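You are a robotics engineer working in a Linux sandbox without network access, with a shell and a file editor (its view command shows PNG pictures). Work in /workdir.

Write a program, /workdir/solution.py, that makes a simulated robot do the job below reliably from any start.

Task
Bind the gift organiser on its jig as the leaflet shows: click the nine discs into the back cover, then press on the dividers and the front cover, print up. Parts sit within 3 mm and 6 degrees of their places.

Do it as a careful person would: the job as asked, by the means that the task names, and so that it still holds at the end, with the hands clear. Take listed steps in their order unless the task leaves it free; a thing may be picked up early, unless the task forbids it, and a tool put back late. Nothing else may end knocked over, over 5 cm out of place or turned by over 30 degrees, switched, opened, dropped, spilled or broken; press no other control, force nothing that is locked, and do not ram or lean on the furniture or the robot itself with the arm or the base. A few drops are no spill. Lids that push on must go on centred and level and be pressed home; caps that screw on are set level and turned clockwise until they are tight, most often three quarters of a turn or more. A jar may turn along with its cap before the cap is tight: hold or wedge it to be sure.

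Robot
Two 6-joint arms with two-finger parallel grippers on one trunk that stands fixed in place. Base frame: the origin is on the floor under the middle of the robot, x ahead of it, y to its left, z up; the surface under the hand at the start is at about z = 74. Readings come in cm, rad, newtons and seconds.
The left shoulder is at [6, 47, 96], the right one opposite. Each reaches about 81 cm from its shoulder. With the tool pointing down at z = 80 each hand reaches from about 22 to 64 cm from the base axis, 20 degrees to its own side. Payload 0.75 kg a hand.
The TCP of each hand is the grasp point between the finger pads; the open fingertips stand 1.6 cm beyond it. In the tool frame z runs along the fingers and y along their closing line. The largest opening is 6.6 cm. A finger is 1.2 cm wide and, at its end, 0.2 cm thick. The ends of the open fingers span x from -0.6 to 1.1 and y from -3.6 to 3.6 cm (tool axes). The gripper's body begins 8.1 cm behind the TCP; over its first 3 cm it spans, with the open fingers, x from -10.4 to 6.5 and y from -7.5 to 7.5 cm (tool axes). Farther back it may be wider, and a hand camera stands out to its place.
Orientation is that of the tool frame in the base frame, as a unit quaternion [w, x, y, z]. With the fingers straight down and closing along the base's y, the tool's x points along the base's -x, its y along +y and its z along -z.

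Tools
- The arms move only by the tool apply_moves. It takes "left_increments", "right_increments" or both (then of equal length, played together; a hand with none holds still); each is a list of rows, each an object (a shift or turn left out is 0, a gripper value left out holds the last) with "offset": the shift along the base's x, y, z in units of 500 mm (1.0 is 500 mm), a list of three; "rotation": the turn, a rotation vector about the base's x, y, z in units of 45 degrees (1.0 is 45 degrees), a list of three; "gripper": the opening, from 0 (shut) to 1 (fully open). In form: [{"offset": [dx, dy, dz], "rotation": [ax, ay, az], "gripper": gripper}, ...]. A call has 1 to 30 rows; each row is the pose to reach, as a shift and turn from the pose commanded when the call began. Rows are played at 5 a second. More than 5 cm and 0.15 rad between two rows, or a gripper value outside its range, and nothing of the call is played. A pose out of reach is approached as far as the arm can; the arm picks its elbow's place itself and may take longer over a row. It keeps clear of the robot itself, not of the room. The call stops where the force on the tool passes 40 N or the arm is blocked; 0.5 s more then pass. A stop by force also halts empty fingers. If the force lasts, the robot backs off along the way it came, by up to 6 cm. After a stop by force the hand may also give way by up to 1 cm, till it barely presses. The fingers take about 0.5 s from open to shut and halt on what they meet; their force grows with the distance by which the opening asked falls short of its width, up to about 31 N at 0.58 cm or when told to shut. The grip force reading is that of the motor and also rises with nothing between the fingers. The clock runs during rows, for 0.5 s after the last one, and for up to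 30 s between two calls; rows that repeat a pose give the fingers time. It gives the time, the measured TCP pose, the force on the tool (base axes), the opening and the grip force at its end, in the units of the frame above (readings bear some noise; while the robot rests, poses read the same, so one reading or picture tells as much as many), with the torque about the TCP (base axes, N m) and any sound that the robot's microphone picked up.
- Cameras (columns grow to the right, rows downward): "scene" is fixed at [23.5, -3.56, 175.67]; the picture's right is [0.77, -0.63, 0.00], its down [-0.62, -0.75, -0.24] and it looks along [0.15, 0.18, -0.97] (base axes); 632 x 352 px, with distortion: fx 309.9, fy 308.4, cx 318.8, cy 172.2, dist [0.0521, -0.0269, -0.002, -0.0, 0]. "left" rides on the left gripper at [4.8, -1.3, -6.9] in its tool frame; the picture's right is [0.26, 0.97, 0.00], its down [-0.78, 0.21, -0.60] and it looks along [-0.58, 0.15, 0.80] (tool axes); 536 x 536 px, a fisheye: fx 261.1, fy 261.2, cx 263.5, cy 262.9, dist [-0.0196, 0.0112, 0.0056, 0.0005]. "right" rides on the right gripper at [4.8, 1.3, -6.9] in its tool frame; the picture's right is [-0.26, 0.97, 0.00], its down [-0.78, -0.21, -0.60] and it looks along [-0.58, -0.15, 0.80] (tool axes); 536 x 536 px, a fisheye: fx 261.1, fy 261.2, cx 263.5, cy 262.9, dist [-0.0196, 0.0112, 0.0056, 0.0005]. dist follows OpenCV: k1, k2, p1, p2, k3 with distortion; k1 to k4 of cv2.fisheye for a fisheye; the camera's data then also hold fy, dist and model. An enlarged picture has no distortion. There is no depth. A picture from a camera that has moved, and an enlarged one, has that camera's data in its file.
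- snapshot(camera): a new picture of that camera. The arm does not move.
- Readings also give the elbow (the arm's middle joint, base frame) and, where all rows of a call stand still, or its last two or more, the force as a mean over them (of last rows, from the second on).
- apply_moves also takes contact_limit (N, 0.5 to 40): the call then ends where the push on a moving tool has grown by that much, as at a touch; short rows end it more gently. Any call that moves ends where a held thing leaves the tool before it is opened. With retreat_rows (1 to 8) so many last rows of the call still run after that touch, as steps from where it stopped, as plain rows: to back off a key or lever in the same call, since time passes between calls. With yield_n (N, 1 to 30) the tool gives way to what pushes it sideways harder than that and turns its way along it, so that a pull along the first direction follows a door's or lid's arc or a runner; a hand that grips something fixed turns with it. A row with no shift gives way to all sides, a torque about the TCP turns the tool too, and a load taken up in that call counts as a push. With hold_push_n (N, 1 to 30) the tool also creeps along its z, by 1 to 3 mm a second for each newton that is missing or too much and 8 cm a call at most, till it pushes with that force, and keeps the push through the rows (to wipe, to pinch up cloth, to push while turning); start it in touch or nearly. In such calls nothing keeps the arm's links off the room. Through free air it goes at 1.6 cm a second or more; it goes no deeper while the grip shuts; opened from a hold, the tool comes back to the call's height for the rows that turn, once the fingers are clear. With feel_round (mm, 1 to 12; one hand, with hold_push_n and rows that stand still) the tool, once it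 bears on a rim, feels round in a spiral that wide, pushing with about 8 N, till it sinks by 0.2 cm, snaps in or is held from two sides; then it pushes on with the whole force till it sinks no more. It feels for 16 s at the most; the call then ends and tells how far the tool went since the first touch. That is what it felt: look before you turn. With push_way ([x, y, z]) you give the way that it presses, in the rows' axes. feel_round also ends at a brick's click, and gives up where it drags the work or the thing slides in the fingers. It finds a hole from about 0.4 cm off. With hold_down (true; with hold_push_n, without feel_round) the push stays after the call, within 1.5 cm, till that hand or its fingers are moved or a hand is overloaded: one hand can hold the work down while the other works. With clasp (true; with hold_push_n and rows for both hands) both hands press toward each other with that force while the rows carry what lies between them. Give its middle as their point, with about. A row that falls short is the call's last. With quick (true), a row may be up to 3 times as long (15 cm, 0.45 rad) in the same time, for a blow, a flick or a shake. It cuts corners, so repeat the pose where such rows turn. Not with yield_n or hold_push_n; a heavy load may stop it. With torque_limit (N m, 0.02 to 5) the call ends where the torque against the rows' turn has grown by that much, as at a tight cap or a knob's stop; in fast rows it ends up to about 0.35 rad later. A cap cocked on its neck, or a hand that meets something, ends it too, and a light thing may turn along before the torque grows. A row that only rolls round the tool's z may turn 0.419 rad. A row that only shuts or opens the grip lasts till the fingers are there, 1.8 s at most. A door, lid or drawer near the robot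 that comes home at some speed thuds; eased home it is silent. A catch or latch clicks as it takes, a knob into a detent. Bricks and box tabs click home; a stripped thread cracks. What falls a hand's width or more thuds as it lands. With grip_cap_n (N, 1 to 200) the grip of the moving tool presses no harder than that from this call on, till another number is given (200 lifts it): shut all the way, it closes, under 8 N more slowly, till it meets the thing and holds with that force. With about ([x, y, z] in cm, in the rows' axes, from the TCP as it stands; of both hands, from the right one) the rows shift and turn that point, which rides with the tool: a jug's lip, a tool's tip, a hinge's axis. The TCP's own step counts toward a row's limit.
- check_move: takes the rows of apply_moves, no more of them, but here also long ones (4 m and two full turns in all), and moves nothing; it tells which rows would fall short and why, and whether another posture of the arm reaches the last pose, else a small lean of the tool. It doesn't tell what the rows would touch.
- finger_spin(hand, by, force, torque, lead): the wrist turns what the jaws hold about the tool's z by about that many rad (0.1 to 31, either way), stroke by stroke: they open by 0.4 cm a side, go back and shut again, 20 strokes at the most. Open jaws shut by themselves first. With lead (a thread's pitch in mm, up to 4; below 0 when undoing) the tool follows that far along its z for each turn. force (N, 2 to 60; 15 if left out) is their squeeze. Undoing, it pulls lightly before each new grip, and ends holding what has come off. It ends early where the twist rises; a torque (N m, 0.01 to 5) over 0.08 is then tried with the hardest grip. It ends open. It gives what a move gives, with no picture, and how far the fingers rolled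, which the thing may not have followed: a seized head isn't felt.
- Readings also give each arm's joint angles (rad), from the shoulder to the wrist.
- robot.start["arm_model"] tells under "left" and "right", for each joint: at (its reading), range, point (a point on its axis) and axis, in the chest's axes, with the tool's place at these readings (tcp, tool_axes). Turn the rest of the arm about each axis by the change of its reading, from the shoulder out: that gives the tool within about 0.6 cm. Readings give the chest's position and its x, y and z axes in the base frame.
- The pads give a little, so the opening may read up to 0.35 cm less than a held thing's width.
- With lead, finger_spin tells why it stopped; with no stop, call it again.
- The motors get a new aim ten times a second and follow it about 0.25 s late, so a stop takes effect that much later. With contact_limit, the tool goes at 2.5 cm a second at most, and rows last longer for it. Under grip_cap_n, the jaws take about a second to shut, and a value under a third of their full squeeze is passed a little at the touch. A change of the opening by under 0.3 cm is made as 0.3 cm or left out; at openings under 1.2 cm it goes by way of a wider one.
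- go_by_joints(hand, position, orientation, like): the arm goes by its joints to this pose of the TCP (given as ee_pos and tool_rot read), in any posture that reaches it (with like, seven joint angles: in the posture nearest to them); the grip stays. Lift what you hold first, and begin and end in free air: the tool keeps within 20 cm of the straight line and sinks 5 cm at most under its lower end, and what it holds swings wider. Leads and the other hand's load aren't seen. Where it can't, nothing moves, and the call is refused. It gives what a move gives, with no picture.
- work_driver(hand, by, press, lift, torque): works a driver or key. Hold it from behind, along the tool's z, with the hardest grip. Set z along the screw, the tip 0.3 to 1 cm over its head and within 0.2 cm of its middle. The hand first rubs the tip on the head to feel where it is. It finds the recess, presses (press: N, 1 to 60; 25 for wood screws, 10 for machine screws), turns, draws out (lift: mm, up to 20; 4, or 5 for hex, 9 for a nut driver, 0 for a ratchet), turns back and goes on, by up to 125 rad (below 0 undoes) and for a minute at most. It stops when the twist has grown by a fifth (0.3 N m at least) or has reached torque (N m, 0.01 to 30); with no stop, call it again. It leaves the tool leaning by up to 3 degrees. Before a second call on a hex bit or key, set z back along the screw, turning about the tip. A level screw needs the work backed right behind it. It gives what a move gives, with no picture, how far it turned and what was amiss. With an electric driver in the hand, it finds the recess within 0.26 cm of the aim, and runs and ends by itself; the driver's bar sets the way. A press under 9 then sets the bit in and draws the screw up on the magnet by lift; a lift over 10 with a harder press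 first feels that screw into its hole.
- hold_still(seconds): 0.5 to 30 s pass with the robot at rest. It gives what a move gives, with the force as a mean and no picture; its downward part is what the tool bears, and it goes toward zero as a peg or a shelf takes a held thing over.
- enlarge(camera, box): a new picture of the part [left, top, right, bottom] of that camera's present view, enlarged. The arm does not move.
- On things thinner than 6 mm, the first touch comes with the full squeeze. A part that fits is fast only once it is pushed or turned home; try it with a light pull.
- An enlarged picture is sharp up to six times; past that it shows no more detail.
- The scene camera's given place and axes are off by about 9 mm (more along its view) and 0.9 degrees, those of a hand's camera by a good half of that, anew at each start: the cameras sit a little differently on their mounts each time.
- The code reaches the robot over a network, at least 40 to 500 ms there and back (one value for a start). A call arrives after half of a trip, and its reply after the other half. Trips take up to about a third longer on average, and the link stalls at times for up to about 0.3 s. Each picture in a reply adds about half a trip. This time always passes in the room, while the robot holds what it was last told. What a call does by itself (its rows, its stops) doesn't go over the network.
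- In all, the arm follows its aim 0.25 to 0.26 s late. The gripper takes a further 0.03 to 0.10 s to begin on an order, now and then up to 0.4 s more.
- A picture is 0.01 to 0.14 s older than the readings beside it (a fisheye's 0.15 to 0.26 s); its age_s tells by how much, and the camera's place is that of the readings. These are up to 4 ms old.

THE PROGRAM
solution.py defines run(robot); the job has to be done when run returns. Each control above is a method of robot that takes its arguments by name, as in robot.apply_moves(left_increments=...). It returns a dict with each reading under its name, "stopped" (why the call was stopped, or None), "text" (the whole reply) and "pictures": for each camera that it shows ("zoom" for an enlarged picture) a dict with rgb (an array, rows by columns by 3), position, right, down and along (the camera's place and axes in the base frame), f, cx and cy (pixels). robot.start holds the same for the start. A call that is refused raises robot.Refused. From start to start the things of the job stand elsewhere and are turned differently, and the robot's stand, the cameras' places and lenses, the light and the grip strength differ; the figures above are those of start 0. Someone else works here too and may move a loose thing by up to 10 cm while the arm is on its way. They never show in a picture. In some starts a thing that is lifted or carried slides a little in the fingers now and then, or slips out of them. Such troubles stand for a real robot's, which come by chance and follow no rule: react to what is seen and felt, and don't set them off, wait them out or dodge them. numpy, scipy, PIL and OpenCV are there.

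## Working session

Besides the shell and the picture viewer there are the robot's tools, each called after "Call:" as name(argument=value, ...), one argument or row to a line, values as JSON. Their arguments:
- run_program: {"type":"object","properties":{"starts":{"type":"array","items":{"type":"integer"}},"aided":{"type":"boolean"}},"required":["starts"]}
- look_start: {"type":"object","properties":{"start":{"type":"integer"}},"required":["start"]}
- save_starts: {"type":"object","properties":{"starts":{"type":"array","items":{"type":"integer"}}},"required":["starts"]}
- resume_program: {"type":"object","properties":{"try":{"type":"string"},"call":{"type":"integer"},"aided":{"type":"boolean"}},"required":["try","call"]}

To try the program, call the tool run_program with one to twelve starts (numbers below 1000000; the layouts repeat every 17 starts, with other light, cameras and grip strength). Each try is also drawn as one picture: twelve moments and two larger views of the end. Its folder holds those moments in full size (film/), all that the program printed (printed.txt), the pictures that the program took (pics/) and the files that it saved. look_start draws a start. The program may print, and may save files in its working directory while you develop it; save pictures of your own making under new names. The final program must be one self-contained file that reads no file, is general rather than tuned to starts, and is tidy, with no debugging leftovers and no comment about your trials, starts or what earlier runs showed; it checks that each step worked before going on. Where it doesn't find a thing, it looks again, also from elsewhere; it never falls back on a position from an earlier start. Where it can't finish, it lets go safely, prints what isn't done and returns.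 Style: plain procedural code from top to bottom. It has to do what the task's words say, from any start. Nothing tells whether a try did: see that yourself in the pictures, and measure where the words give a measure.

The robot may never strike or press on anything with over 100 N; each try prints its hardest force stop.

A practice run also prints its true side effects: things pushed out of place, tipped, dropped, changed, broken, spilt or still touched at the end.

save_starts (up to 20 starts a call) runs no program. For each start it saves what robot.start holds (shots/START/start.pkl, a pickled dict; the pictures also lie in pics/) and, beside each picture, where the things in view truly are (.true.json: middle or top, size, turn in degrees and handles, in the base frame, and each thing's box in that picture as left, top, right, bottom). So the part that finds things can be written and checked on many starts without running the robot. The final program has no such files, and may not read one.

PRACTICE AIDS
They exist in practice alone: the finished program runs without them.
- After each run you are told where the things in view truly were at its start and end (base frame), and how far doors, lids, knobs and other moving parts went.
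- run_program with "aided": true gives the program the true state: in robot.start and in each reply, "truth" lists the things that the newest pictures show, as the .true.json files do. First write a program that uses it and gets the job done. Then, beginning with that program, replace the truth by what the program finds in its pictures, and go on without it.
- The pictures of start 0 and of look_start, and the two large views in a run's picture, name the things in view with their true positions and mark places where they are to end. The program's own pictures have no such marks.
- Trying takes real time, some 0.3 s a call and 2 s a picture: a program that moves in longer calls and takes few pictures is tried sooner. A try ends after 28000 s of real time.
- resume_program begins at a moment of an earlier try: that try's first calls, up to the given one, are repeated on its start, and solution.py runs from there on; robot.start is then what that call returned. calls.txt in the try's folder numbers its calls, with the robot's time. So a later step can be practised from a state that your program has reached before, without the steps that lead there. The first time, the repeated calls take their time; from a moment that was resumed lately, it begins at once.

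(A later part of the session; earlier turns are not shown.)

Call:
run_program(
  starts=[187,188,189,190,191,192,193,194,195,196,197,198],
)

```text
start 187: the program ran to its end; ended at 744 s after 534 calls; force stops 0; side effects: none; picture: runs/042_start187/film.png
truly, at the start (base frame, cm): gold binding disc middle [38.1, 44.1, 76.3], turned -86.0 degrees; gold binding disc middle [38.5, 38.9, 76.3], turned -86.0 degrees; gold binding disc middle [38.8, 33.7, 76.3], turned -86.0 degrees; gold binding disc middle [45.1, 44.6, 76.3], turned -86.0 degrees; gold binding disc middle [45.4, 39.4, 76.3], turned -86.0 degrees; gold binding disc middle [45.8, 34.2, 76.3], turned -86.0 degrees; gold binding disc middle [52.1, 45.1, 76.3], turned -86.0 degrees; gold binding disc middle [52.4, 39.9, 76.3], turned -86.0 degrees; gold binding disc middle [52.8, 34.7, 76.3], turned -86.0 degrees; green budget divider middle [43.6, -14.5, 84.7], turned 97.0 degrees; yellow gifts divider middle [42.5, -5.6, 84.7], turned 97.0 degrees; pink cards divider middle [44.0, -17.5, 84.7], turned 97.0 degrees; purple party divider middle [42.9, -8.6, 84.7], turned 97.0 degrees; blue menu divider middle [43.3, -11.5, 84.7], turned 97.0 degrees; floral front cover middle [44.4, -20.6, 84.7], turned -83.0 degrees; sheet sorter middle [43.5, -13.1, 77.1], turned -83.0 degrees
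truly, at the end (base frame, cm): gold binding disc middle [49.5, 22.9, 77.2], turned -90.0 degrees; gold binding disc middle [41.9, 22.9, 77.2], turned -90.0 degrees; gold binding disc middle [34.3, 23.0, 77.2], turned -90.0 degrees; gold binding disc middle [52.0, 22.9, 77.2], turned -89.0 degrees; gold binding disc middle [44.4, 22.9, 77.2], turned -91.0 degrees; gold binding disc middle [36.8, 23.0, 77.2], turned -90.0 degrees; gold binding disc middle [54.6, 22.9, 77.2], turned -90.0 degrees; gold binding disc middle [47.0, 22.9, 77.2], turned -90.0 degrees; gold binding disc middle [39.3, 22.9, 77.2], turned -89.0 degrees; green budget divider middle [44.4, 12.9, 76.8], turned -90.0 degrees; yellow gifts divider middle [44.3, 12.9, 77.0], turned -91.0 degrees; pink cards divider middle [44.3, 12.9, 77.2], turned -90.0 degrees; purple party divider middle [44.4, 12.9, 77.4], turned -90.0 degrees; blue menu divider middle [44.4, 12.9, 77.5], turned -90.0 degrees; floral front cover middle [44.4, 12.9, 77.7], turned -90.0 degrees; red check back cover middle [44.4, 12.9, 76.7], turned -90.0 degrees
Done: nine discs, five dividers and the front cover clicked home.

start 188: the program ran to its end; ended at 819 s after 534 calls; force stops 0; side effects: none; picture: runs/042_start188/film.png
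truly, at the start (base frame, cm): gold binding disc middle [38.1, 42.9, 76.3], turned -88.0 degrees; gold binding disc middle [38.3, 37.7, 76.3], turned -88.0 degrees; gold binding disc middle [38.5, 32.5, 76.3], turned -88.0 degrees; gold binding disc middle [45.1, 43.1, 76.3], turned -88.0 degrees; gold binding disc middle [45.3, 37.9, 76.3], turned -88.0 degrees; gold binding disc middle [45.5, 32.7, 76.3], turned -88.0 degrees; gold binding disc middle [52.1, 43.4, 76.3], turned -88.0 degrees; gold binding disc middle [52.3, 38.2, 76.3], turned -88.0 degrees; gold binding disc middle [52.5, 33.0, 76.3], turned -88.0 degrees; green budget divider middle [42.8, -15.2, 84.7], turned 83.0 degrees; yellow gifts divider middle [43.9, -6.3, 84.7], turned 83.0 degrees; pink cards divider middle [42.4, -18.2, 84.7], turned 83.0 degrees; purple party divider middle [43.5, -9.2, 84.7], turned 83.0 degrees; blue menu divider middle [43.1, -12.2, 84.7], turned 83.0 degrees; floral front cover middle [42.0, -21.2, 84.7], turned -97.0 degrees; disc holder middle [45.3, 37.9, 74.8], turned -88.0 degrees
truly, at the end (base frame, cm): gold binding disc middle [49.5, 22.9, 77.2], turned -91.0 degrees; gold binding disc middle [41.9, 22.9, 77.2], turned -91.0 degrees; gold binding disc middle [34.2, 22.9, 77.2], turned -90.0 degrees; gold binding disc middle [52.0, 22.9, 77.2], turned -90.0 degrees; gold binding disc middle [44.4, 22.9, 77.2], turned -91.0 degrees; gold binding disc middle [36.8, 22.9, 77.2], turned -90.0 degrees; gold binding disc middle [54.6, 22.9, 77.2], turned -90.0 degrees; gold binding disc middle [46.9, 22.9, 77.2], turned -91.0 degrees; gold binding disc middle [39.3, 22.9, 77.2], turned -90.0 degrees; green budget divider middle [44.4, 12.9, 76.8], turned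 -90.0 degrees; yellow gifts divider middle [44.4, 12.9, 77.0], turned -90.0 degrees; pink cards divider middle [44.3, 12.9, 77.2], turned -90.0 degrees; purple party divider middle [44.4, 12.9, 77.4], turned -90.0 degrees; blue menu divider middle [44.4, 12.9, 77.5], turned -90.0 degrees; floral front cover middle [44.4, 12.9, 77.7], turned -90.0 degrees; red check back cover middle [44.4, 12.9, 76.7], turned -90.0 degrees
Done: nine discs, five dividers and the front cover clicked home.

start 189: the program ran to its end; ended at 526 s after 412 calls; force stops 0; side effects: none; picture: runs/042_start189/film.png
truly, at the start (base frame, cm): gold binding disc middle [33.1, 38.0, 76.3], turned -98.0 degrees; gold binding disc middle [32.4, 32.9, 76.3], turned -98.0 degrees; gold binding disc middle [31.7, 27.7, 76.3], turned -98.0 degrees; gold binding disc middle [40.0, 37.1, 76.3], turned -98.0 degrees; gold binding disc middle [39.3, 32.0, 76.3], turned -98.0 degrees; gold binding disc middle [38.7, 26.8, 76.3], turned -98.0 degrees; gold binding disc middle [47.0, 36.2, 76.3], turned -98.0 degrees; gold binding disc middle [46.3, 31.0, 76.3], turned -98.0 degrees; gold binding disc middle [45.6, 25.9, 76.3], turned -98.0 degrees; green budget divider middle [39.1, -19.7, 84.7], turned 81.0 degrees; yellow gifts divider middle [40.5, -10.8, 84.7], turned 81.0 degrees; pink cards divider middle [38.7, -22.7, 84.7], turned 81.0 degrees; purple party divider middle [40.0, -13.8, 84.7], turned 81.0 degrees; blue menu divider middle [39.6, -16.8, 84.7], turned 81.0 degrees; floral front cover middle [38.2, -25.7, 84.7], turned -99.0 degrees; red check back cover middle [39.4, 7.8, 76.7], turned -90.0 degrees
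truly, at the end (base frame, cm): gold binding disc middle [44.5, 17.9, 77.2], turned -90.0 degrees; gold binding disc middle [36.9, 17.9, 77.2], turned -90.0 degrees; gold binding disc middle [29.3, 17.9, 77.2], turned -90.0 degrees; gold binding disc middle [47.1, 17.9, 77.2], turned -91.0 degrees; gold binding disc middle [39.5, 17.9, 77.2], turned -91.0 degrees; gold binding disc middle [31.8, 17.9, 77.2], turned -90.0 degrees; gold binding disc middle [49.6, 17.8, 77.2], turned -91.0 degrees; gold binding disc middle [42.0, 17.9, 77.2], turned -91.0 degrees; gold binding disc middle [34.4, 17.9, 77.2], turned -91.0 degrees; green budget divider middle [39.4, 7.9, 76.8], turned -91.0 degrees; yellow gifts divider middle [39.4, 7.9, 77.0], turned -90.0 degrees; pink cards divider middle [38.1, -22.7, 87.7], turned -9.0 degrees; purple party divider middle [40.1, -14.0, 84.7], turned -98.0 degrees; blue menu divider middle [39.7, -16.9, 84.7], turned 82.0 degrees; floral front cover middle [38.6, -25.9, 84.7], turned 82.0 degrees; red check back cover middle [39.5, 7.9, 76.7], turned -90.0 degrees
Not done: these sheets are not bound: pink, purple, blue, floral

start 190: the program ran to its end; ended at 820 s after 579 calls; force stops 0; side effects: none; picture: runs/042_start190/film.png
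truly, at the start (base frame, cm): gold binding disc middle [43.4, 39.5, 76.3], turned -87.0 degrees; gold binding disc middle [43.7, 34.3, 76.3], turned -87.0 degrees; gold binding disc middle [44.0, 29.1, 76.3], turned -87.0 degrees; gold binding disc middle [50.3, 39.9, 76.3], turned -87.0 degrees; gold binding disc middle [50.6, 34.7, 76.3], turned -87.0 degrees; gold binding disc middle [50.9, 29.5, 76.3], turned -87.0 degrees; gold binding disc middle [57.3, 40.3, 76.3], turned -87.0 degrees; gold binding disc middle [57.6, 35.1, 76.3], turned -87.0 degrees; gold binding disc middle [57.9, 29.9, 76.3], turned -87.0 degrees; green budget divider middle [50.4, -20.8, 84.7], turned 81.0 degrees; yellow gifts divider middle [51.8, -11.9, 84.7], turned 81.0 degrees; pink cards divider middle [50.0, -23.8, 84.7], turned 81.0 degrees; purple party divider middle [51.4, -14.9, 84.7], turned 81.0 degrees; blue menu divider middle [50.9, -17.8, 84.7], turned 81.0 degrees; floral front cover middle [49.5, -26.8, 84.7], turned -99.0 degrees; red check back cover middle [49.4, 7.8, 76.7], turned -90.0 degrees
truly, at the end (base frame, cm): gold binding disc middle [54.5, 17.9, 77.2], turned -90.0 degrees; gold binding disc middle [46.9, 17.9, 77.2], turned -90.0 degrees; gold binding disc middle [39.3, 17.9, 77.2], turned -90.0 degrees; gold binding disc middle [57.0, 17.9, 77.2], turned -90.0 degrees; gold binding disc middle [49.4, 17.9, 77.2], turned -90.0 degrees; gold binding disc middle [41.8, 17.9, 77.2], turned -90.0 degrees; gold binding disc middle [59.6, 17.9, 77.2], turned -90.0 degrees; gold binding disc middle [52.0, 17.9, 77.2], turned -90.0 degrees; gold binding disc middle [44.3, 17.9, 77.2], turned -89.0 degrees; green budget divider middle [49.4, 7.9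, 76.8], turned -90.0 degrees; yellow gifts divider middle [49.4, 7.9, 77.0], turned -90.0 degrees; pink cards divider middle [49.4, 7.9, 77.2], turned -90.0 degrees; purple party divider middle [49.5, 7.9, 77.4], turned -90.0 degrees; blue menu divider middle [49.6, 7.9, 77.5], turned -89.0 degrees; floral front cover middle [49.4, 7.9, 77.7], turned -90.0 degrees; red check back cover middle [49.4, 7.9, 76.7], turned -90.0 degrees
Done: nine discs, five dividers and the front cover clicked home.

start 191: the program ran to its end; ended at 820 s after 530 calls; force stops 0; side effects: none; picture: runs/042_start191/film.png
truly, at the start (base frame, cm): gold binding disc middle [40.8, 45.4, 76.3], turned -103.0 degrees; gold binding disc middle [39.6, 40.3, 76.3], turned -103.0 degrees; gold binding disc middle [38.4, 35.2, 76.3], turned -103.0 degrees; gold binding disc middle [47.6, 43.7, 76.3], turned -103.0 degrees; gold binding disc middle [46.4, 38.7, 76.3], turned -103.0 degrees; gold binding disc middle [45.2, 33.6, 76.3], turned -103.0 degrees; gold binding disc middle [54.4, 42.1, 76.3], turned -103.0 degrees; gold binding disc middle [53.2, 37.1, 76.3], turned -103.0 degrees; gold binding disc middle [52.0, 32.0, 76.3], turned -103.0 degrees; green budget divider middle [43.4, -15.7, 84.7], turned 104.0 degrees; yellow gifts divider middle [41.2, -6.9, 84.7], turned 104.0 degrees; pink cards divider middle [44.2, -18.6, 84.7], turned 104.0 degrees; purple party divider middle [41.9, -9.8, 84.7], turned 104.0 degrees; blue menu divider middle [42.7, -12.7, 84.7], turned 104.0 degrees; floral front cover middle [44.9, -21.5, 84.7], turned -76.0 degrees; disc holder middle [46.4, 38.7, 74.8], turned -103.0 degrees
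truly, at the end (base frame, cm): gold binding disc middle [49.5, 22.8, 77.2], turned -90.0 degrees; gold binding disc middle [41.8, 22.8, 77.2], turned -90.0 degrees; gold binding disc middle [34.2, 22.8, 77.2], turned -90.0 degrees; gold binding disc middle [52.0, 22.8, 77.2], turned -90.0 degrees; gold binding disc middle [44.4, 22.8, 77.2], turned -89.0 degrees; gold binding disc middle [36.8, 22.8, 77.2], turned -90.0 degrees; gold binding disc middle [54.5, 22.8, 77.2], turned -90.0 degrees; gold binding disc middle [46.9, 22.8, 77.2], turned -89.0 degrees; gold binding disc middle [39.3, 22.8, 77.2], turned -90.0 degrees; green budget divider middle [44.4, 12.8, 76.8], turned -90.0 degrees; yellow gifts divider middle [44.4, 12.8, 77.0], turned -90.0 degrees; pink cards divider middle [44.4, 12.8, 77.2], turned -90.0 degrees; purple party divider middle [44.4, 12.8, 77.4], turned -90.0 degrees; blue menu divider middle [44.5, 12.8, 77.5], turned -89.0 degrees; floral front cover middle [44.4, 12.8, 77.7], turned -90.0 degrees; red check back cover middle [44.4, 12.8, 76.7], turned -90.0 degrees
Done: nine discs, five dividers and the front cover clicked home.

start 192: the program ran to its end; ended at 831 s after 506 calls; force stops 0; side effects: none; picture: runs/042_start192/film.png
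truly, at the start (base frame, cm): gold binding disc middle [34.5, 39.6, 76.3], turned -101.0 degrees; gold binding disc middle [33.5, 34.5, 76.3], turned -101.0 degrees; gold binding disc middle [32.5, 29.4, 76.3], turned -101.0 degrees; gold binding disc middle [41.4, 38.2, 76.3], turned -101.0 degrees; gold binding disc middle [40.4, 33.1, 76.3], turned -101.0 degrees; gold binding disc middle [39.3, 28.1, 76.3], turned -101.0 degrees; gold binding disc middle [48.2, 36.9, 76.3], turned -101.0 degrees; gold binding disc middle [47.2, 31.8, 76.3], turned -101.0 degrees; gold binding disc middle [46.2, 26.7, 76.3], turned -101.0 degrees; green budget divider middle [38.4, -19.9, 84.7], turned 86.0 degrees; yellow gifts divider middle [39.1, -10.9, 84.7], turned 86.0 degrees; pink cards divider middle [38.2, -22.9, 84.7], turned 86.0 degrees; purple party divider middle [38.9, -13.9, 84.7], turned 86.0 degrees; blue menu divider middle [38.7, -16.9, 84.7], turned 86.0 degrees; floral front cover middle [38.0, -25.9, 84.7], turned -94.0 degrees; red check back cover middle [39.4, 7.8, 76.7], turned -90.0 degrees
truly, at the end (base frame, cm): gold binding disc middle [44.5, 17.8, 77.2], turned -91.0 degrees; gold binding disc middle [36.9, 17.8, 77.2], turned -91.0 degrees; gold binding disc middle [29.3, 17.8, 77.2], turned -90.0 degrees; gold binding disc middle [47.0, 17.8, 77.2], turned -90.0 degrees; gold binding disc middle [39.4, 17.8, 77.2], turned -90.0 degrees; gold binding disc middle [31.8, 17.8, 77.2], turned -90.0 degrees; gold binding disc middle [49.6, 17.8, 77.2], turned -90.0 degrees; gold binding disc middle [42.0, 17.8, 77.2], turned -90.0 degrees; gold binding disc middle [34.3, 17.8, 77.2], turned -90.0 degrees; green budget divider middle [39.4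, 7.8, 76.8], turned -90.0 degrees; yellow gifts divider middle [39.4, 7.8, 77.0], turned -90.0 degrees; pink cards divider middle [37.4, -19.1, 88.7], turned 84.0 degrees; purple party divider middle [39.0, -13.9, 84.7], turned -100.0 degrees; blue menu divider middle [38.8, -16.7, 84.7], turned 86.0 degrees; floral front cover middle [38.1, -25.7, 84.7], turned 86.0 degrees; red check back cover middle [39.4, 7.8, 76.7], turned -90.0 degrees
Not done: these sheets are not bound: pink, purple, blue, floral

start 193: the program ran to its end; ended at 887 s after 542 calls; force stops 0; side effects: none; picture: runs/042_start193/film.png
truly, at the start (base frame, cm): gold binding disc middle [35.2, 37.6, 76.3], turned -87.0 degrees; gold binding disc middle [35.4, 32.4, 76.3], turned -87.0 degrees; gold binding disc middle [35.7, 27.2, 76.3], turned -87.0 degrees; gold binding disc middle [42.2, 38.0, 76.3], turned -87.0 degrees; gold binding disc middle [42.4, 32.8, 76.3], turned -87.0 degrees; gold binding disc middle [42.7, 27.6, 76.3], turned -87.0 degrees; gold binding disc middle [49.2, 38.3, 76.3], turned -87.0 degrees; gold binding disc middle [49.4, 33.1, 76.3], turned -87.0 degrees; gold binding disc middle [49.7, 27.9, 76.3], turned -87.0 degrees; green budget divider middle [38.9, -20.4, 84.7], turned 97.0 degrees; yellow gifts divider middle [37.8, -11.5, 84.7], turned 97.0 degrees; pink cards divider middle [39.3, -23.4, 84.7], turned 97.0 degrees; purple party divider middle [38.2, -14.5, 84.7], turned 97.0 degrees; blue menu divider middle [38.5, -17.5, 84.7], turned 97.0 degrees; floral front cover middle [39.7, -26.5, 84.7], turned -83.0 degrees; red check back cover middle [39.4, 7.8, 76.7], turned -90.0 degrees
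truly, at the end (base frame, cm): gold binding disc middle [44.5, 17.8, 77.2], turned -90.0 degrees; gold binding disc middle [36.9, 17.8, 77.2], turned -90.0 degrees; gold binding disc middle [29.3, 17.8, 77.2], turned -89.0 degrees; gold binding disc middle [47.0, 17.8, 77.2], turned -89.0 degrees; gold binding disc middle [39.4, 17.8, 77.2], turned -89.0 degrees; gold binding disc middle [31.8, 17.8, 77.2], turned -90.0 degrees; gold binding disc middle [49.6, 17.9, 77.2], turned -90.0 degrees; gold binding disc middle [42.0, 17.8, 77.2], turned -89.0 degrees; gold binding disc middle [34.3, 17.8, 77.2], turned -90.0 degrees; green budget divider middle [39.4, 7.8, 76.8], turned -90.0 degrees; yellow gifts divider middle [39.4, 7.8, 77.0], turned -90.0 degrees; pink cards divider middle [39.5, 7.8, 77.2], turned -90.0 degrees; purple party divider middle [39.4, 7.8, 77.4], turned -90.0 degrees; blue menu divider middle [39.4, 7.8, 77.5], turned -90.0 degrees; floral front cover middle [39.4, 7.8, 77.7], turned -90.0 degrees; red check back cover middle [39.4, 7.8, 76.7], turned -90.0 degrees
Done: nine discs, five dividers and the front cover clicked home.

start 194: the program ran to its end; ended at 748 s after 526 calls; force stops 0; side effects: none; picture: runs/042_start194/film.png
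truly, at the start (base frame, cm): gold binding disc middle [39.3, 38.7, 76.3], turned -81.0 degrees; gold binding disc middle [40.2, 33.6, 76.3], turned -81.0 degrees; gold binding disc middle [41.0, 28.4, 76.3], turned -81.0 degrees; gold binding disc middle [46.2, 39.8, 76.3], turned -81.0 degrees; gold binding disc middle [47.1, 34.7, 76.3], turned -81.0 degrees; gold binding disc middle [47.9, 29.5, 76.3], turned -81.0 degrees; gold binding disc middle [53.1, 40.9, 76.3], turned -81.0 degrees; gold binding disc middle [54.0, 35.8, 76.3], turned -81.0 degrees; gold binding disc middle [54.8, 30.7, 76.3], turned -81.0 degrees; green budget divider middle [42.4, -20.4, 84.7], turned 90.0 degrees; yellow gifts divider middle [42.4, -11.4, 84.7], turned 90.0 degrees; pink cards divider middle [42.4, -23.4, 84.7], turned 90.0 degrees; purple party divider middle [42.4, -14.4, 84.7], turned 90.0 degrees; blue menu divider middle [42.4, -17.4, 84.7], turned 90.0 degrees; floral front cover middle [42.4, -26.5, 84.7], turned -90.0 degrees; red check back cover middle [44.4, 7.8, 76.7], turned -90.0 degrees
truly, at the end (base frame, cm): gold binding disc middle [49.5, 17.9, 77.2], turned -90.0 degrees; gold binding disc middle [41.9, 17.9, 77.2], turned -90.0 degrees; gold binding disc middle [34.3, 17.9, 77.2], turned -90.0 degrees; gold binding disc middle [52.1, 17.9, 77.2], turned -89.0 degrees; gold binding disc middle [44.4, 17.9, 77.2], turned -89.0 degrees; gold binding disc middle [36.8, 17.9, 77.2], turned -89.0 degrees; gold binding disc middle [54.6, 17.9, 77.2], turned -90.0 degrees; gold binding disc middle [47.0, 17.9, 77.2], turned -89.0 degrees; gold binding disc middle [39.4, 17.9, 77.2], turned -89.0 degrees; green budget divider middle [44.4, 7.9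, 76.8], turned -90.0 degrees; yellow gifts divider middle [44.4, 7.9, 77.0], turned -90.0 degrees; pink cards divider middle [44.4, 7.9, 77.2], turned -90.0 degrees; purple party divider middle [44.4, 7.9, 77.4], turned -90.0 degrees; blue menu divider middle [44.5, 7.9, 77.5], turned -90.0 degrees; floral front cover middle [44.4, 7.9, 77.7], turned -90.0 degrees; red check back cover middle [44.4, 7.9, 76.7], turned -90.0 degrees
Done: nine discs, five dividers and the front cover clicked home.

start 195: the program ran to its end; ended at 904 s after 548 calls; force stops 0; side effects: none; picture: runs/042_start195/film.png
truly, at the start (base frame, cm): gold binding disc middle [31.9, 38.4, 76.3], turned -85.0 degrees; gold binding disc middle [32.3, 33.2, 76.3], turned -85.0 degrees; gold binding disc middle [32.7, 28.0, 76.3], turned -85.0 degrees; gold binding disc middle [38.8, 39.0, 76.3], turned -85.0 degrees; gold binding disc middle [39.3, 33.8, 76.3], turned -85.0 degrees; gold binding disc middle [39.7, 28.6, 76.3], turned -85.0 degrees; gold binding disc middle [45.8, 39.5, 76.3], turned -85.0 degrees; gold binding disc middle [46.2, 34.4, 76.3], turned -85.0 degrees; gold binding disc middle [46.7, 29.2, 76.3], turned -85.0 degrees; green budget divider middle [39.4, -19.9, 84.7], turned 90.0 degrees; yellow gifts divider middle [39.4, -10.9, 84.7], turned 90.0 degrees; pink cards divider middle [39.4, -22.9, 84.7], turned 90.0 degrees; purple party divider middle [39.4, -13.9, 84.7], turned 90.0 degrees; blue menu divider middle [39.4, -16.9, 84.7], turned 90.0 degrees; floral front cover middle [39.4, -26.0, 84.7], turned -90.0 degrees; red check back cover middle [39.4, 7.8, 76.7], turned -90.0 degrees
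truly, at the end (base frame, cm): gold binding disc middle [44.5, 17.9, 77.2], turned -90.0 degrees; gold binding disc middle [36.9, 17.8, 77.2], turned -90.0 degrees; gold binding disc middle [29.3, 17.8, 77.2], turned -90.0 degrees; gold binding disc middle [47.1, 17.9, 77.2], turned -90.0 degrees; gold binding disc middle [39.4, 17.8, 77.2], turned -90.0 degrees; gold binding disc middle [31.8, 17.8, 77.2], turned -90.0 degrees; gold binding disc middle [49.6, 17.9, 77.2], turned -90.0 degrees; gold binding disc middle [42.0, 17.8, 77.2], turned -91.0 degrees; gold binding disc middle [34.4, 17.8, 77.2], turned -90.0 degrees; green budget divider middle [39.5, 7.8, 76.8], turned -90.0 degrees; yellow gifts divider middle [39.4, 7.8, 77.0], turned -90.0 degrees; pink cards divider middle [39.5, 7.8, 77.2], turned -90.0 degrees; purple party divider middle [39.5, 7.8, 77.4], turned -89.0 degrees; blue menu divider middle [39.5, 7.8, 77.5], turned -89.0 degrees; floral front cover middle [39.4, 7.8, 77.7], turned -90.0 degrees; red check back cover middle [39.5, 7.8, 76.7], turned -90.0 degrees
Done: nine discs, five dividers and the front cover clicked home.

start 196: the program ran to its end; ended at 916 s after 477 calls; force stops 0; side effects: none; picture: runs/042_start196/film.png
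truly, at the start (base frame, cm): gold binding disc middle [30.6, 36.5, 76.3], turned -77.0 degrees; gold binding disc middle [31.7, 31.5, 76.3], turned -77.0 degrees; gold binding disc middle [32.9, 26.4, 76.3], turned -77.0 degrees; gold binding disc middle [37.5, 38.1, 76.3], turned -77.0 degrees; gold binding disc middle [38.6, 33.0, 76.3], turned -77.0 degrees; gold binding disc middle [39.7, 27.9, 76.3], turned -77.0 degrees; gold binding disc middle [44.3, 39.6, 76.3], turned -77.0 degrees; gold binding disc middle [45.4, 34.5, 76.3], turned -77.0 degrees; gold binding disc middle [46.5, 29.4, 76.3], turned -77.0 degrees; green budget divider middle [38.5, -19.8, 84.7], turned 92.0 degrees; yellow gifts divider middle [38.2, -10.8, 84.7], turned 92.0 degrees; pink cards divider middle [38.7, -22.8, 84.7], turned 92.0 degrees; purple party divider middle [38.3, -13.8, 84.7], turned 92.0 degrees; blue menu divider middle [38.4, -16.8, 84.7], turned 92.0 degrees; floral front cover middle [38.8, -25.9, 84.7], turned -88.0 degrees; disc holder middle [38.6, 33.0, 74.8], turned -77.0 degrees
truly, at the end (base frame, cm): gold binding disc middle [44.5, 18.1, 77.6], turned -90.0 degrees; gold binding disc middle [36.9, 18.1, 77.6], turned -90.0 degrees; gold binding disc middle [29.3, 18.1, 77.6], turned -90.0 degrees; gold binding disc middle [47.0, 18.1, 77.6], turned -91.0 degrees; gold binding disc middle [39.4, 18.1, 77.6], turned -90.0 degrees; gold binding disc middle [31.8, 18.1, 77.6], turned -90.0 degrees; gold binding disc middle [49.6, 18.1, 77.6], turned -90.0 degrees; gold binding disc middle [42.0, 18.1, 77.6], turned -90.0 degrees; gold binding disc middle [34.3, 18.1, 77.6], turned -90.0 degrees; green budget divider middle [34.4, 8.2, 77.1],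 turned -90.0 degrees; yellow gifts divider middle [38.2, -10.8, 84.7], turned 92.0 degrees; pink cards divider middle [38.7, -23.0, 84.7], turned -88.0 degrees; purple party divider middle [38.3, -13.8, 84.7], turned 92.0 degrees; blue menu divider middle [38.4, -16.8, 84.7], turned 92.0 degrees; floral front cover middle [38.8, -25.9, 84.7], turned -84.0 degrees; red check back cover middle [39.4, 8.1, 76.9], turned -90.0 degrees
Not done: these sheets are not bound: green, yellow, pink, purple, blue, floral

start 197: the program ran to its end; ended at 753 s after 516 calls; force stops 0; side effects: none; picture: runs/042_start197/film.png
truly, at the start (base frame, cm): gold binding disc middle [35.5, 45.4, 76.3], turned -95.0 degrees; gold binding disc middle [35.0, 40.2, 76.3], turned -95.0 degrees; gold binding disc middle [34.6, 35.1, 76.3], turned -95.0 degrees; gold binding disc middle [42.5, 44.8, 76.3], turned -95.0 degrees; gold binding disc middle [42.0, 39.6, 76.3], turned -95.0 degrees; gold binding disc middle [41.5, 34.4, 76.3], turned -95.0 degrees; gold binding disc middle [49.4, 44.1, 76.3], turned -95.0 degrees; gold binding disc middle [49.0, 39.0, 76.3], turned -95.0 degrees; gold binding disc middle [48.5, 33.8, 76.3], turned -95.0 degrees; green budget divider middle [39.1, -15.6, 84.7], turned 89.0 degrees; yellow gifts divider middle [39.2, -6.6, 84.7], turned 89.0 degrees; pink cards divider middle [39.1, -18.6, 84.7], turned 89.0 degrees; purple party divider middle [39.2, -9.6, 84.7], turned 89.0 degrees; blue menu divider middle [39.2, -12.6, 84.7], turned 89.0 degrees; floral front cover middle [39.0, -21.7, 84.7], turned -91.0 degrees; red check back cover middle [39.4, 12.8, 76.7], turned -90.0 degrees
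truly, at the end (base frame, cm): gold binding disc middle [44.5, 22.8, 77.2], turned -90.0 degrees; gold binding disc middle [36.9, 22.8, 77.2], turned -90.0 degrees; gold binding disc middle [29.3, 22.9, 77.2], turned -90.0 degrees; gold binding disc middle [47.0, 22.8, 77.2], turned -90.0 degrees; gold binding disc middle [39.4, 22.8, 77.2], turned -90.0 degrees; gold binding disc middle [31.8, 22.9, 77.2], turned -90.0 degrees; gold binding disc middle [49.6, 22.8, 77.2], turned -91.0 degrees; gold binding disc middle [42.0, 22.8, 77.2], turned -90.0 degrees; gold binding disc middle [34.3, 22.8, 77.2], turned -90.0 degrees; green budget divider middle [39.4, 12.8, 76.8], turned -90.0 degrees; yellow gifts divider middle [39.4, 12.8, 77.0], turned -90.0 degrees; pink cards divider middle [39.3, 12.8, 77.2], turned -91.0 degrees; purple party divider middle [39.3, 12.8, 77.4], turned -91.0 degrees; blue menu divider middle [39.4, 12.8, 77.5], turned -90.0 degrees; floral front cover middle [39.4, 12.8, 77.7], turned -90.0 degrees; red check back cover middle [39.4, 12.8, 76.7], turned -90.0 degrees
Done: nine discs, five dividers and the front cover clicked home.

start 198: the program ran to its end; ended at 895 s after 546 calls; force stops 0; side effects: none; picture: runs/042_start198/film.png
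truly, at the start (base frame, cm): gold binding disc middle [32.8, 38.4, 76.3], turned -89.0 degrees; gold binding disc middle [32.9, 33.2, 76.3], turned -89.0 degrees; gold binding disc middle [33.1, 28.0, 76.3], turned -89.0 degrees; gold binding disc middle [39.8, 38.6, 76.3], turned -89.0 degrees; gold binding disc middle [39.9, 33.4, 76.3], turned -89.0 degrees; gold binding disc middle [40.1, 28.2, 76.3], turned -89.0 degrees; gold binding disc middle [46.8, 38.8, 76.3], turned -89.0 degrees; gold binding disc middle [46.9, 33.6, 76.3], turned -89.0 degrees; gold binding disc middle [47.1, 28.4, 76.3], turned -89.0 degrees; green budget divider middle [39.7, -19.4, 84.7], turned 97.0 degrees; yellow gifts divider middle [38.6, -10.5, 84.7], turned 97.0 degrees; pink cards divider middle [40.1, -22.4, 84.7], turned 97.0 degrees; purple party divider middle [39.0, -13.5, 84.7], turned 97.0 degrees; blue menu divider middle [39.4, -16.5, 84.7], turned 97.0 degrees; floral front cover middle [40.5, -25.5, 84.7], turned -83.0 degrees; red check back cover middle [39.4, 7.8, 76.7], turned -90.0 degrees
truly, at the end (base frame, cm): gold binding disc middle [44.5, 17.9, 77.2], turned -90.0 degrees; gold binding disc middle [36.9, 17.9, 77.2], turned -90.0 degrees; gold binding disc middle [29.3, 17.9, 77.2], turned -89.0 degrees; gold binding disc middle [47.0, 17.9, 77.2], turned -90.0 degrees; gold binding disc middle [39.4, 17.9, 77.2], turned -90.0 degrees; gold binding disc middle [31.8, 17.9, 77.2], turned -89.0 degrees; gold binding disc middle [49.6, 17.9, 77.2], turned -90.0 degrees; gold binding disc middle [42.0, 17.9, 77.2], turned -90.0 degrees; gold binding disc middle [34.3, 17.9, 77.2], turned -90.0 degrees; green budget divider middle [39.4, 7.9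, 76.8], turned -90.0 degrees; yellow gifts divider middle [39.4, 7.9, 77.0], turned -90.0 degrees; pink cards divider middle [39.4, 7.9, 77.2], turned -90.0 degrees; purple party divider middle [39.4, 7.9, 77.4], turned -90.0 degrees; blue menu divider middle [39.4, 7.9, 77.5], turned -90.0 degrees; floral front cover middle [39.4, 7.9, 77.7], turned -90.0 degrees; red check back cover middle [39.4, 7.9, 76.7], turned -90.0 degrees
Done: nine discs, five dividers and the front cover clicked home.
```

```bash
cd /workdir/dev && cat lg.sh; awk '/===== pink/{f=1} f' ../runs/042_start189/log.txt | cut -c1-220 | head -90
```

```text
#!/bin/bash
# compact log: lg.sh run_start [grep pattern]
sed -E 's/  +/ /g; s/([0-9]\.[0-9]{2})[0-9]+/\1/g' /workdir/runs/$1/log.txt | cut -c1-190 | grep -E "${2:-.}"
===== pink 463.6
   465.9 l [ 0.75  5.78 19.25] 9 g6.6  p [ 41.35  20.42 101.63] F [-1.5, -1.2, -7.1] w 6.58 0.0 
watch [-1.57 -2.47 -0.97  0.39 -0.25  0.68] 0.974910394265233
sheet purple [-89.94   6.71  -6.82   0.67 -31.88  -1.3 ] 0.9247311827956989 [-0.12  0.14 -0.08 -0.02 -0.07 -0.15]
   468.6 r [ -2.8   -4.19 -12.59] 6 g6.6  p [ 26.59 -17.51  99.75] F [1.1, 1.7, 4.0] w 6.59 0.1 
   469.9 r [ 0.03  0.17 -2.89] 4   p [ 26.62 -17.32  96.84] F [-0.3, 2.0, 5.1] w 6.59 0.1 
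glance [ 0.04 -0.03  0.    0.02  0.03 -0.  ]
sheet purple [-89.87   6.65  -6.73   0.64 -31.9   -1.28] 0.9301075268817204 [-0.04 -0.09 -0.05 -0.02 -0.09 -0.03]
corner [ 0.58  0.43  0.43  0.01 -0.35 -0.03] 0.5403726708074534 lean 0.21686323651708078 0.6428571428571429
   473.7 r [-0.21 -4.63  1.22] 4 g2.1  p [ 26.39 -21.75  97.22] F [-0.6, 11.1, -0.1] w 2.1 0.0 
   475.4 r [ 1.35 -0.35 -2.72] 6   p [ 27.83 -22.22  95.3 ] F [-1.0, 1.4, 5.7] w 2.1 0.0 
stage [ 0.08  0.09 -0.49  0.05 -0.06  0.22]
   477.0 r [ 1.61 -0.24 -1.6 ] 5   p [ 29.39 -22.53  93.74] F [-1.5, 2.0, 6.9] w 2.1 0.0 
stage [ 0.09  0.2  -0.49  0.   -0.08 -0.05]
   478.3 r [ 1.28 -0.17 -1.33] 4   p [ 30.58 -22.57  92.37] F [-1.8, 3.4, 7.0] w 2.09 0.2 
stage [ 0.1  -0.37  0.27  0.11  0.11 -0.05]
   479.7 r [ 0.92 -0.28 -0.82] 4   p [ 31.5  -22.78  91.58] F [-1.6, 3.8, 6.2] w 2.09 0.0 
stage [-0.33  0.04  0.05 -0.02  0.07 -0.03]
glance [ 0.04 -0.03 -0.01  0.03  0.03 -0.01]
sheet purple [-89.9    5.71  -5.74   0.57 -32.17  -1.3 ] 0.9435483870967742 [-0.03 -1.23 -0.02 -0.02 -0.07 -0.28]
   481.4 r [0. 0. 0.] 2 g0.0  p [ 31.58 -22.9   91.51] F [-2.2, 1.9, 7.6] w 0.04 32.9 
   482.9 r [0.09 0.42 4.37] 5   p [ 31.56 -22.87  94.44] F [0.2, -1.5, -8.4] w 0.04 32.9 
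   484.9 r [-0.06  0.02 23.11] 7   p [ 31.67 -22.39 108.21] F [-0.5, 2.5, 1.1] w 0.0 25.9 stopped in row 5 (right hand): the held thing left the tool; the commanded pose is now the measured one
lifted [-0.24 -0.06  0.89  6.43  0.68  6.76]
   486.5 r [-0.26 -0.58 10.05] 5 g2.1  p [ 31.62 -22.87 118.15] F [-3.6, -6.4, -8.1] w 2.1 0.2 
   487.8 l [-0.82  0.75 -0.35] 4 g6.6  p [ 40.84  20.91 101.13] F [14.4, -7.0, 1.3] w 6.58 0.0 
watch [-1.53 -2.45 -0.94  0.36 -0.24  0.69] 0.9819494584837545
sheet purple [-90.84   6.09  -6.06   0.67 -32.04  -1.28] 0.9435483870967742 [-0.99  0.43 -0.05  0.08 -0.09  0.29]
   490.8 r [ -6.19  -3.95 -18.04] 8 g6.6  p [ 25.23 -26.96 100.39] F [1.7, 7.7, 3.8] w 6.56 0.1 
   492.1 r [ 0.31  0.41 -3.78] 4   p [ 25.37 -26.53  96.93] F [-2.4, -0.3, 4.3] w 6.56 0.0 
glance [-0.04 -0.01  0.02  0.02 -0.03  0.02]
sheet purple [-87.7    6.44  -6.3    0.68 -31.53  -0.91] 0.8091397849462365 [ 2.13  0.44  0.23 -0.02 -0.45  0.02]
corner [-0.02 -0.15 -0.05 -0.5   0.09 -0.18] 0.3022774327122153 lean 1.1838873203946818 0.0625
   495.9 r [ 0.15  0.08 11.39] 5   p [ 25.7  -26.36 107.19] F [-0.7, 0.5, -7.9] w 6.56 0.1 
   497.3 l [ 0.31 -0.02  1.04] 4 g6.6  p [ 40.79  21.03 101.61] F [-1.0, -0.2, -8.0] w 6.58 0.1 
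watch [-1.57 -2.42 -0.98  0.38 -0.27  0.7 ] 0.9855595667870036
sheet purple [-90.67   6.12  -6.08   0.66 -32.02  -1.29] 0.9516129032258065 [-0.82 -0.4  -0.03  0.   -0.08 -0.03]
   500.0 r [-0.84 10.9  -7.1 ] 6 g6.6  p [ 24.96 -15.88 100.79] F [-1.6, -11.5, -1.4] w 6.56 0.1 
   501.3 r [-0.23 -0.29 -3.14] 4   p [ 24.77 -15.77  97.87] F [-0.3, 2.7, 5.7] w 6.56 0.0 
glance [ 0.02 -0.02  0.    0.02  0.02 -0.  ]
sheet purple [-90.57   6.12  -6.09   0.63 -32.07  -1.31] 0.9301075268817204 [-0.72  0.01 -0.03 -0.02 -0.06 -0.07]
corner [-0.56  0.45 -0.08  0.13  0.01  0.41] 0.36231884057971014 lean 0.4608716451152181 0.11607142857142858
   505.4 r [-0.04  0.01 11.46] 5   p [ 24.63 -15.72 108.08] F [0.1, -0.1, -7.3] w 6.56 0.0 
   506.8 l [-0.1   0.04 -1.82] 4 g6.6  p [ 40.89  21.11 101.86] F [1.2, -1.5, 5.8] w 6.58 0.0 
watch [-1.55 -2.46 -0.98  0.37 -0.24  0.68] 0.9783393501805054
sheet purple [-90.66   6.17  -6.13   0.66 -32.01  -1.29] 0.8333333333333334 [-0.82  0.06 -0.03  0.02 -0.08  0.07]
   509.2 r [ 2.03 -2.06 -8.14] 5 g6.6  p [ 26.42 -17.93 101.08] F [0.6, 4.9, 5.1] w 6.56 0.1 
   510.8 r [ 0.26  0.32 -4.24] 5   p [ 26.72 -17.57  97.23] F [-0.5, 2.2, 4.6] w 6.56 0.1 
glance [ 0.01 -0.02  0.03  0.02  0.01  0.  ]
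sheet purple [-87.47   6.25  -6.3    0.69 -31.52  -0.91] 0.7956989247311828 [ 2.36  0.22  0.13 -0.01 -0.45 -0.  ]
corner [-1.44 -0.55  0.04  0.15  0.12  0.23] 0.3581780538302277 lean 0.004088562716220462 0.11607142857142858
   514.7 r [-0.08  0.1  11.38] 5   p [ 26.71 -17.42 107.17] F [0.1, -0.1, -8.0] w 6.56 0.1 
   516.0 l [ 0.22 -0.23  0.44] 4 g6.6  p [ 40.9   21.14 101.71] F [-11.6, 5.7, -4.2] w 6.58 0.1 
watch [-1.56 -2.5  -0.99  0.4  -0.22  0.73] 0.9891696750902527
sheet purple [-90.61   5.99  -6.01   0.65 -32.04  -1.32] 0.9381720430107527 [-0.75 -0.41 -0.07  0.01 -0.05 -0.04]
   518.7 r [-1.22 -9.39 -7.22] 6 g6.6  p [ 25.44 -26.73 100.84] F [1.3, 10.2, 1.9] w 6.56 0.0 
   520.3 r [ 0.03  0.25 -4.45] 5   p [ 25.56 -26.81  96.94] F [0.4, 1.2, 5.4] w 6.56 0.0 
glance [-0.01  0.03  0.   -0.02 -0.01  0.01]
sheet purple [-87.51   6.4   -6.36   0.67 -31.5   -0.95] 0.7876344086021505 [ 2.31  0.54  0.18 -0.02 -0.41  0.06]
corner [-0.22 -0.04 -0.11 -0.56  0.05 -0.19] 0.2981366459627329 lean -0.9803217487430168 0.0625
   524.2 r [-0.03  0.29 11.38] 5   p [ 25.59 -26.21 107.26] F [0.4, 1.2, -7.2] w 6.56 0.0 
   525.1 l [0. 0. 0.] 2   p [ 40.98  21.04 101.82] F [-4.8, 2.8, -0.2] w 6.58 0.1 
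   526.1 l [0. 0. 0.] 2 g6.6  p [ 40.99  21.03 101.82] F [-5.1, 1.9, 0.6] w 6.58 0.0 
```

View /workdir/runs/042_start189/film.png

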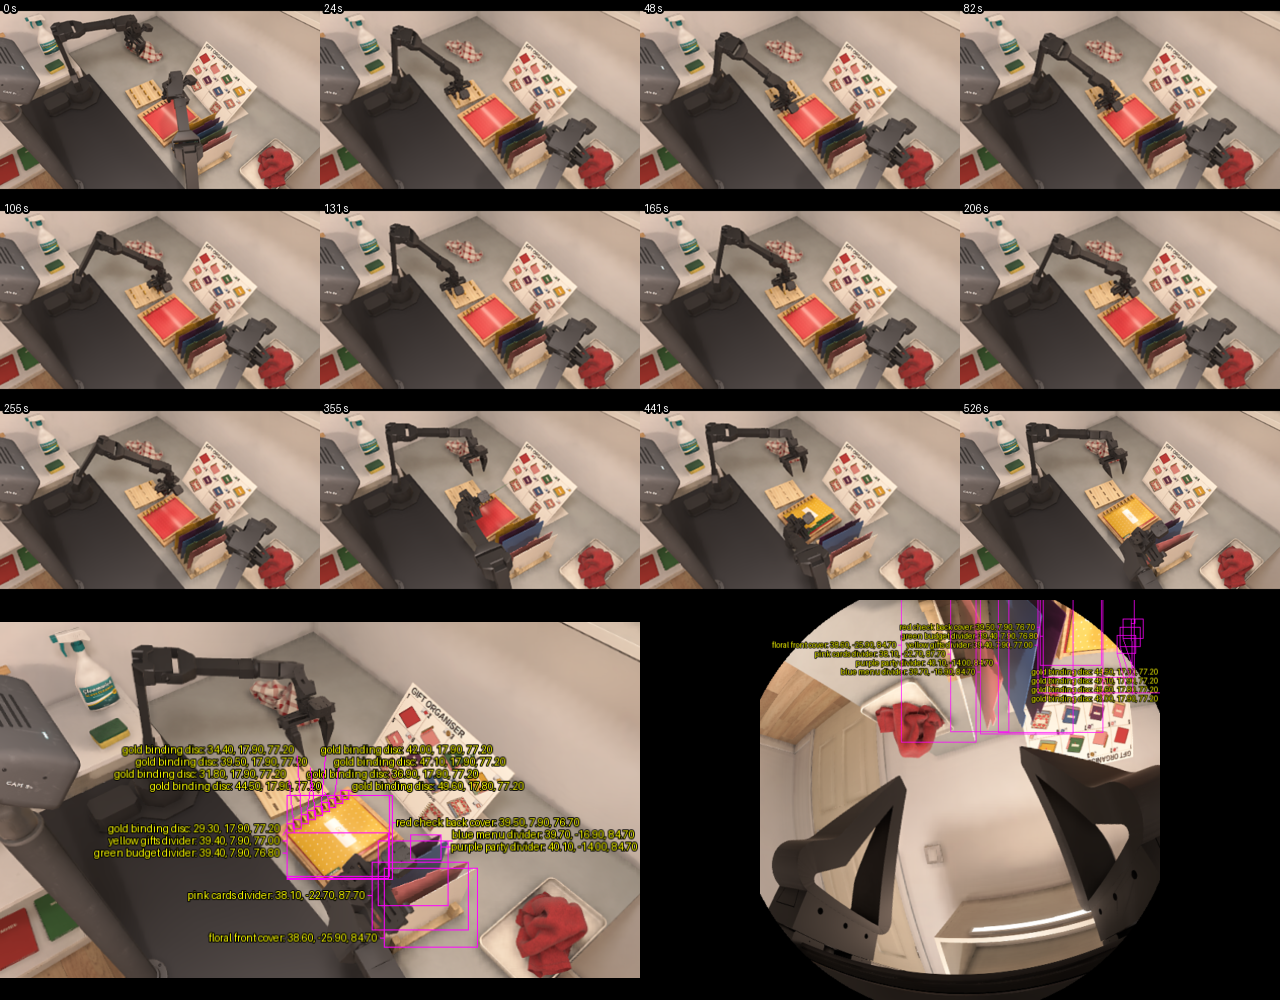

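```bash
cd /workdir/dev && ./lg.sh 042_start192 | awk '/===== pink/{f=1} f' | head -70; grep -l "held thing left" ../runs/0[34]*/log.txt; grep -h "held thing left" ../runs/0[234]*/log.txt | cut -c1-200
```

```text
===== pink 757.9
 760.4 l [ 0.36 6.2 19.11] 9 g6.6 p [ 41.46 20.04 101.9 ] F [-0.1, -1.2, -7.9] w 6.59 0.1 
watch [-0.2 -1.6 0.51 0.32 0.02 0.51] 0.96
sheet purple [-90.96 3.28 -3.37 -0.48 -31.82 -1.28] 0.92 [-1. -0.04 -0.09 0.03 -0.09 -0.02]
 763.5 r [ -4.03 -4.78 -11.57] 6 g6.6 p [ 25.61 -18.7 100.61] F [2.0, 0.4, 3.8] w 6.6 0.2 
 765.3 r [-0.16 0.21 -4.03] 5 p [ 25.51 -18.69 96.47] F [0.6, 1.2, 6.2] w 6.6 0.1 
glance [ 0.02 0.02 0.02 -0.01 0.01 -0. ]
sheet purple [-90.96 3.26 -3.37 -0.51 -31.81 -1.26] 0.92 [-1. -0.01 -0.1 -0.03 -0.11 0.01]
corner [-0.78 0.55 -0.15 -0.27 -0.17 0.21] 0.49 lean 0.04 0.57
 769.8 r [-0.01 -3.92 1.24] 4 g2.1 p [ 25.39 -22.4 97.09] F [1.1, 12.3, -1.0] w 2.13 0.1 
 771.7 r [ 1.4 -0.31 -2.89] 6 p [ 26.72 -22.79 94.9 ] F [-0.8, 0.5, 4.7] w 2.13 0.1 
stage [ 0.26 0.35 -0.12 0.21 -0.06 0.15]
 773.5 r [ 1.74 -0.19 -1.59] 5 p [ 28.4 -22.97 93.39] F [-1.9, 2.6, 5.9] w 2.13 0.0 
stage [ 0.07 -0.25 -0.16 -0.01 0. -0.09]
 775.0 r [ 1.26 -0.18 -1.4 ] 4 p [ 29.77 -23.21 91.91] F [-0.2, 2.1, 6.0] w 2.13 0.0 
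stage [ 0.09 -0.04 -0.16 -0.04 -0.04 0.14]
 776.6 r [ 0.69 -0.05 -0.81] 4 p [ 30.37 -23.14 91.14] F [-1.6, 2.6, 6.7] w 2.12 0.0 
stage [-0.07 -0.14 -0.22 0.06 0.11 -0.1 ]
glance [-0.02 -0.03 0.01 0.02 -0.01 0. ]
sheet purple [-90.85 3.35 -3.4 -0.51 -31.82 -1.26] 0.93 [-0.9 0.08 -0.07 -0. -0.11 -0.02]
 778.8 r [0. 0. 0.] 2 g0.0 p [ 30.44 -23.18 91.05] F [-3.1, -0.5, 3.4] w 0.03 32.9 
 780.5 r [0.12 0.21 4.22] 5 p [ 30.41 -23.28 94.01] F [-0.4, 0.8, -9.5] w 0.03 33.1 
 782.8 r [ 0.05 0.02 23.09] 7 p [ 30.68 -22.86 109.57] F [0.4, 3.2, 1.1] w 0.0 25.7 stopped in row 5 (right hand): the held thing left the tool; the commanded pose is now the measured one
lifted [ 0.09 -0.04 -0.16 4.98 0.25 5.66]
 784.5 r [-0.28 -0.59 8.23] 5 g2.1 p [ 30.52 -23.12 117.29] F [-1.4, -2.5, -9.0] w 2.11 0.1 
 786.1 l [-0.82 0.32 -0.63] 4 g6.6 p [ 41. 20.43 101.34] F [13.1, -4.5, 2.0] w 6.59 0.0 
watch [-0.19 -1.6 0.53 0.29 0. 0.5 ] 0.97
sheet purple [-91.03 3.1 -3.16 -0.48 -31.84 -1.29] 0.94 [-1.07 -0.31 -0.08 0.03 -0.08 0.01]
 789.6 r [ -5.96 -4.35 -17.73] 8 g6.6 p [ 24.55 -27.87 99.97] F [3.2, 9.5, 2.3] w 6.6 0.1 
 791.2 r [ 0.07 0.57 -3.87] 4 p [ 24.58 -27.25 96.67] F [-1.7, 0.9, 6.6] w 6.6 0.0 
glance [ 0.02 -0.04 0.04 0.04 0.01 -0.01]
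sheet purple [-91.04 3.1 -3.16 -0.5 -31.83 -1.27] 0.95 [-1.07 0.01 -0.07 -0.01 -0.1 0.01]
corner [ 0.1 0.21 0.49 -0.32 -0.12 0. ] 0.18 lean -0.18 0.01
 795.9 r [ 0.02 0.06 11.17] 5 p [ 24.76 -27.16 107.01] F [1.4, 2.0, -8.6] w 6.6 0.1 
 797.4 l [ 0.18 -0.2 0.93] 4 g6.6 p [ 40.82 20.34 101.61] F [2.3, -0.4, -5.0] w 6.59 0.1 
watch [-0.16 -1.6 0.5 0.3 -0. 0.53] 0.96
sheet purple [-90.9 3.1 -3.22 -0.47 -31.84 -1.28] 0.95 [-0.94 0.03 -0.11 0.02 -0.09 -0.03]
 800.5 r [-1.43 10.77 -7.33] 6 g6.6 p [ 23.18 -17.12 100.01] F [-1.3, -10.2, -1.3] w 6.6 0.0 
 802.1 r [ 0.02 0.06 -2.8 ] 4 p [ 23.26 -16.49 97.75] F [1.2, 2.0, 4.9] w 6.6 0.0 
glance [ 0.05 -0.02 0.03 0.03 0.03 -0.01]
sheet purple [-90.93 3.02 -3.18 -0.5 -31.87 -1.27] 0.93 [-0.97 -0.07 -0.14 -0.02 -0.1 -0.03]
corner [0.5 0.53 0.65 0.25 0.22 0.19] 0.34 lean -0.01 0.18
 806.6 r [-0.07 -0.15 11.09] 5 p [ 23.14 -16.37 107.21] F [0.2, 0.7, -7.2] w 6.6 0.0 
 808.2 l [ 0.04 0.14 -1.71] 4 g6.6 p [ 40.9 20.33 101.86] F [0.0, 0.2, 3.5] w 6.59 0.2 
watch [-0.16 -1.59 0.41 0.32 0.02 0.47] 0.97
sheet purple [-90.93 3.02 -3.16 -0.47 -31.87 -1.29] 0.92 [-0.97 -0.01 -0.12 0.03 -0.08 -0. ]
 811.1 r [ 2.07 -2.23 -7.69] 5 g6.6 p [ 25.07 -18.67 100.47] F [-0.3, 9.0, 2.5] w 6.6 0.0 
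 812.9 r [ 0.17 0.27 -4.27] 5 p [ 25.23 -18.49 96.78] F [-1.7, 1.3, 6.3] w 6.6 0.1 
glance [-0. 0.03 0.05 -0. 0. 0.01]
sheet purple [-90.97 3. -3.2 -0.46 -31.87 -1.25] 0.95 [-1. 0.02 -0.16 -0. -0.12 0. ]
corner [-0.1 -1.35 0.04 -0.2 0.01 0.02] 0.31 lean 0.01 0.18
 817.6 r [-0.03 0.23 11.33] 5 p [ 25.43 -18.28 106.92] F [1.6, 0.9, -8.3] w 6.6 0.0 
 819.2 l [ 0.3 -0.13 0.02] 4 g6.6 p [ 41.02 20.3 101.5 ] F [-11.9, 4.8, -4.0] w 6.59 0.1 
watch [-0.18 -1.57 0.5 0.31 0.02 0.5 ] 0.97
sheet purple [-91.05 3.04 -3.12 -0.49 -31.87 -1.3 ] 0.93 [-1.09 -0.03 -0.09 -0.01 -0.07 0.02]
 822.3 r [-0.76 -9.33 -7.46] 6 g6.6 p [ 24.5 -27.49 100.34] F [0.2, 10.7, 2.5] w 6.6 0.0 
 824.1 r [ 0.13 0.2 -4.36] 5 p [ 24.55 -27.29 96.47] F [-1.8, 1.4, 6.4] w 6.6 0.1 
glance [-0.06 -0. 0.02 0.01 -0.04 0.01]
sheet purple [-90.99 3.13 -3.26 -0.5 -31.87 -1.35] 0.95 [-1.02 0.15 -0.12 -0.02 -0.02 -0.01]
corner [ 0.04 0.17 0.51 -0.3 -0.14 0.01] 0.19 lean -0.01 0.04
 828.7 r [ 0.06 0.07 11.37] 5 p [ 24.64 -27.13 106.8 ] F [0.4, 0.9, -7.5] w 6.6 0.0 
 829.8 l [0. 0. 0.] 2 p [ 41.15 20.26 101.6 ] F [-4.8, 2.9, -1.0] w 6.59 0.1 
 831.0 l [0. 0. 0.] 2 g6.6 p [ 41.15 20.26 101.6 ] F [-5.9, 1.6, -0.6] w 6.59 0.0 
../runs/032_start184/log.txt
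../runs/042_start189/log.txt
../runs/042_start192/log.txt
   378.5 r [ 0.88 14.94 -3.19] 7   p [ 31.05  -4.49 110.58] F [-0.1, -2.1, -1.7] w 0.0 22.7 stopped in row 7 (right hand): the held thing left the tool; the commanded pose is now the measured one
   467.0 r [ 0.05  0.15 23.75] 7   p [ 36.04 -14.43 106.45] F [-2.2, -1.6, -1.1] w 0.0 21.6 stops so far: 1, the hardest at 40 N | stopped in row 4 (right hand): the held thing left the tool; the comm
   484.9 r [-0.06  0.02 23.11] 7   p [ 31.67 -22.39 108.21] F [-0.5, 2.5, 1.1] w 0.0 25.9 stopped in row 5 (right hand): the held thing left the tool; the commanded pose is now the measured one
   782.8 r [ 0.05  0.02 23.09] 7   p [ 30.68 -22.86 109.57] F [0.4, 3.2, 1.1] w 0.0 25.7 stopped in row 5 (right hand): the held thing left the tool; the commanded pose is now the measured one
```

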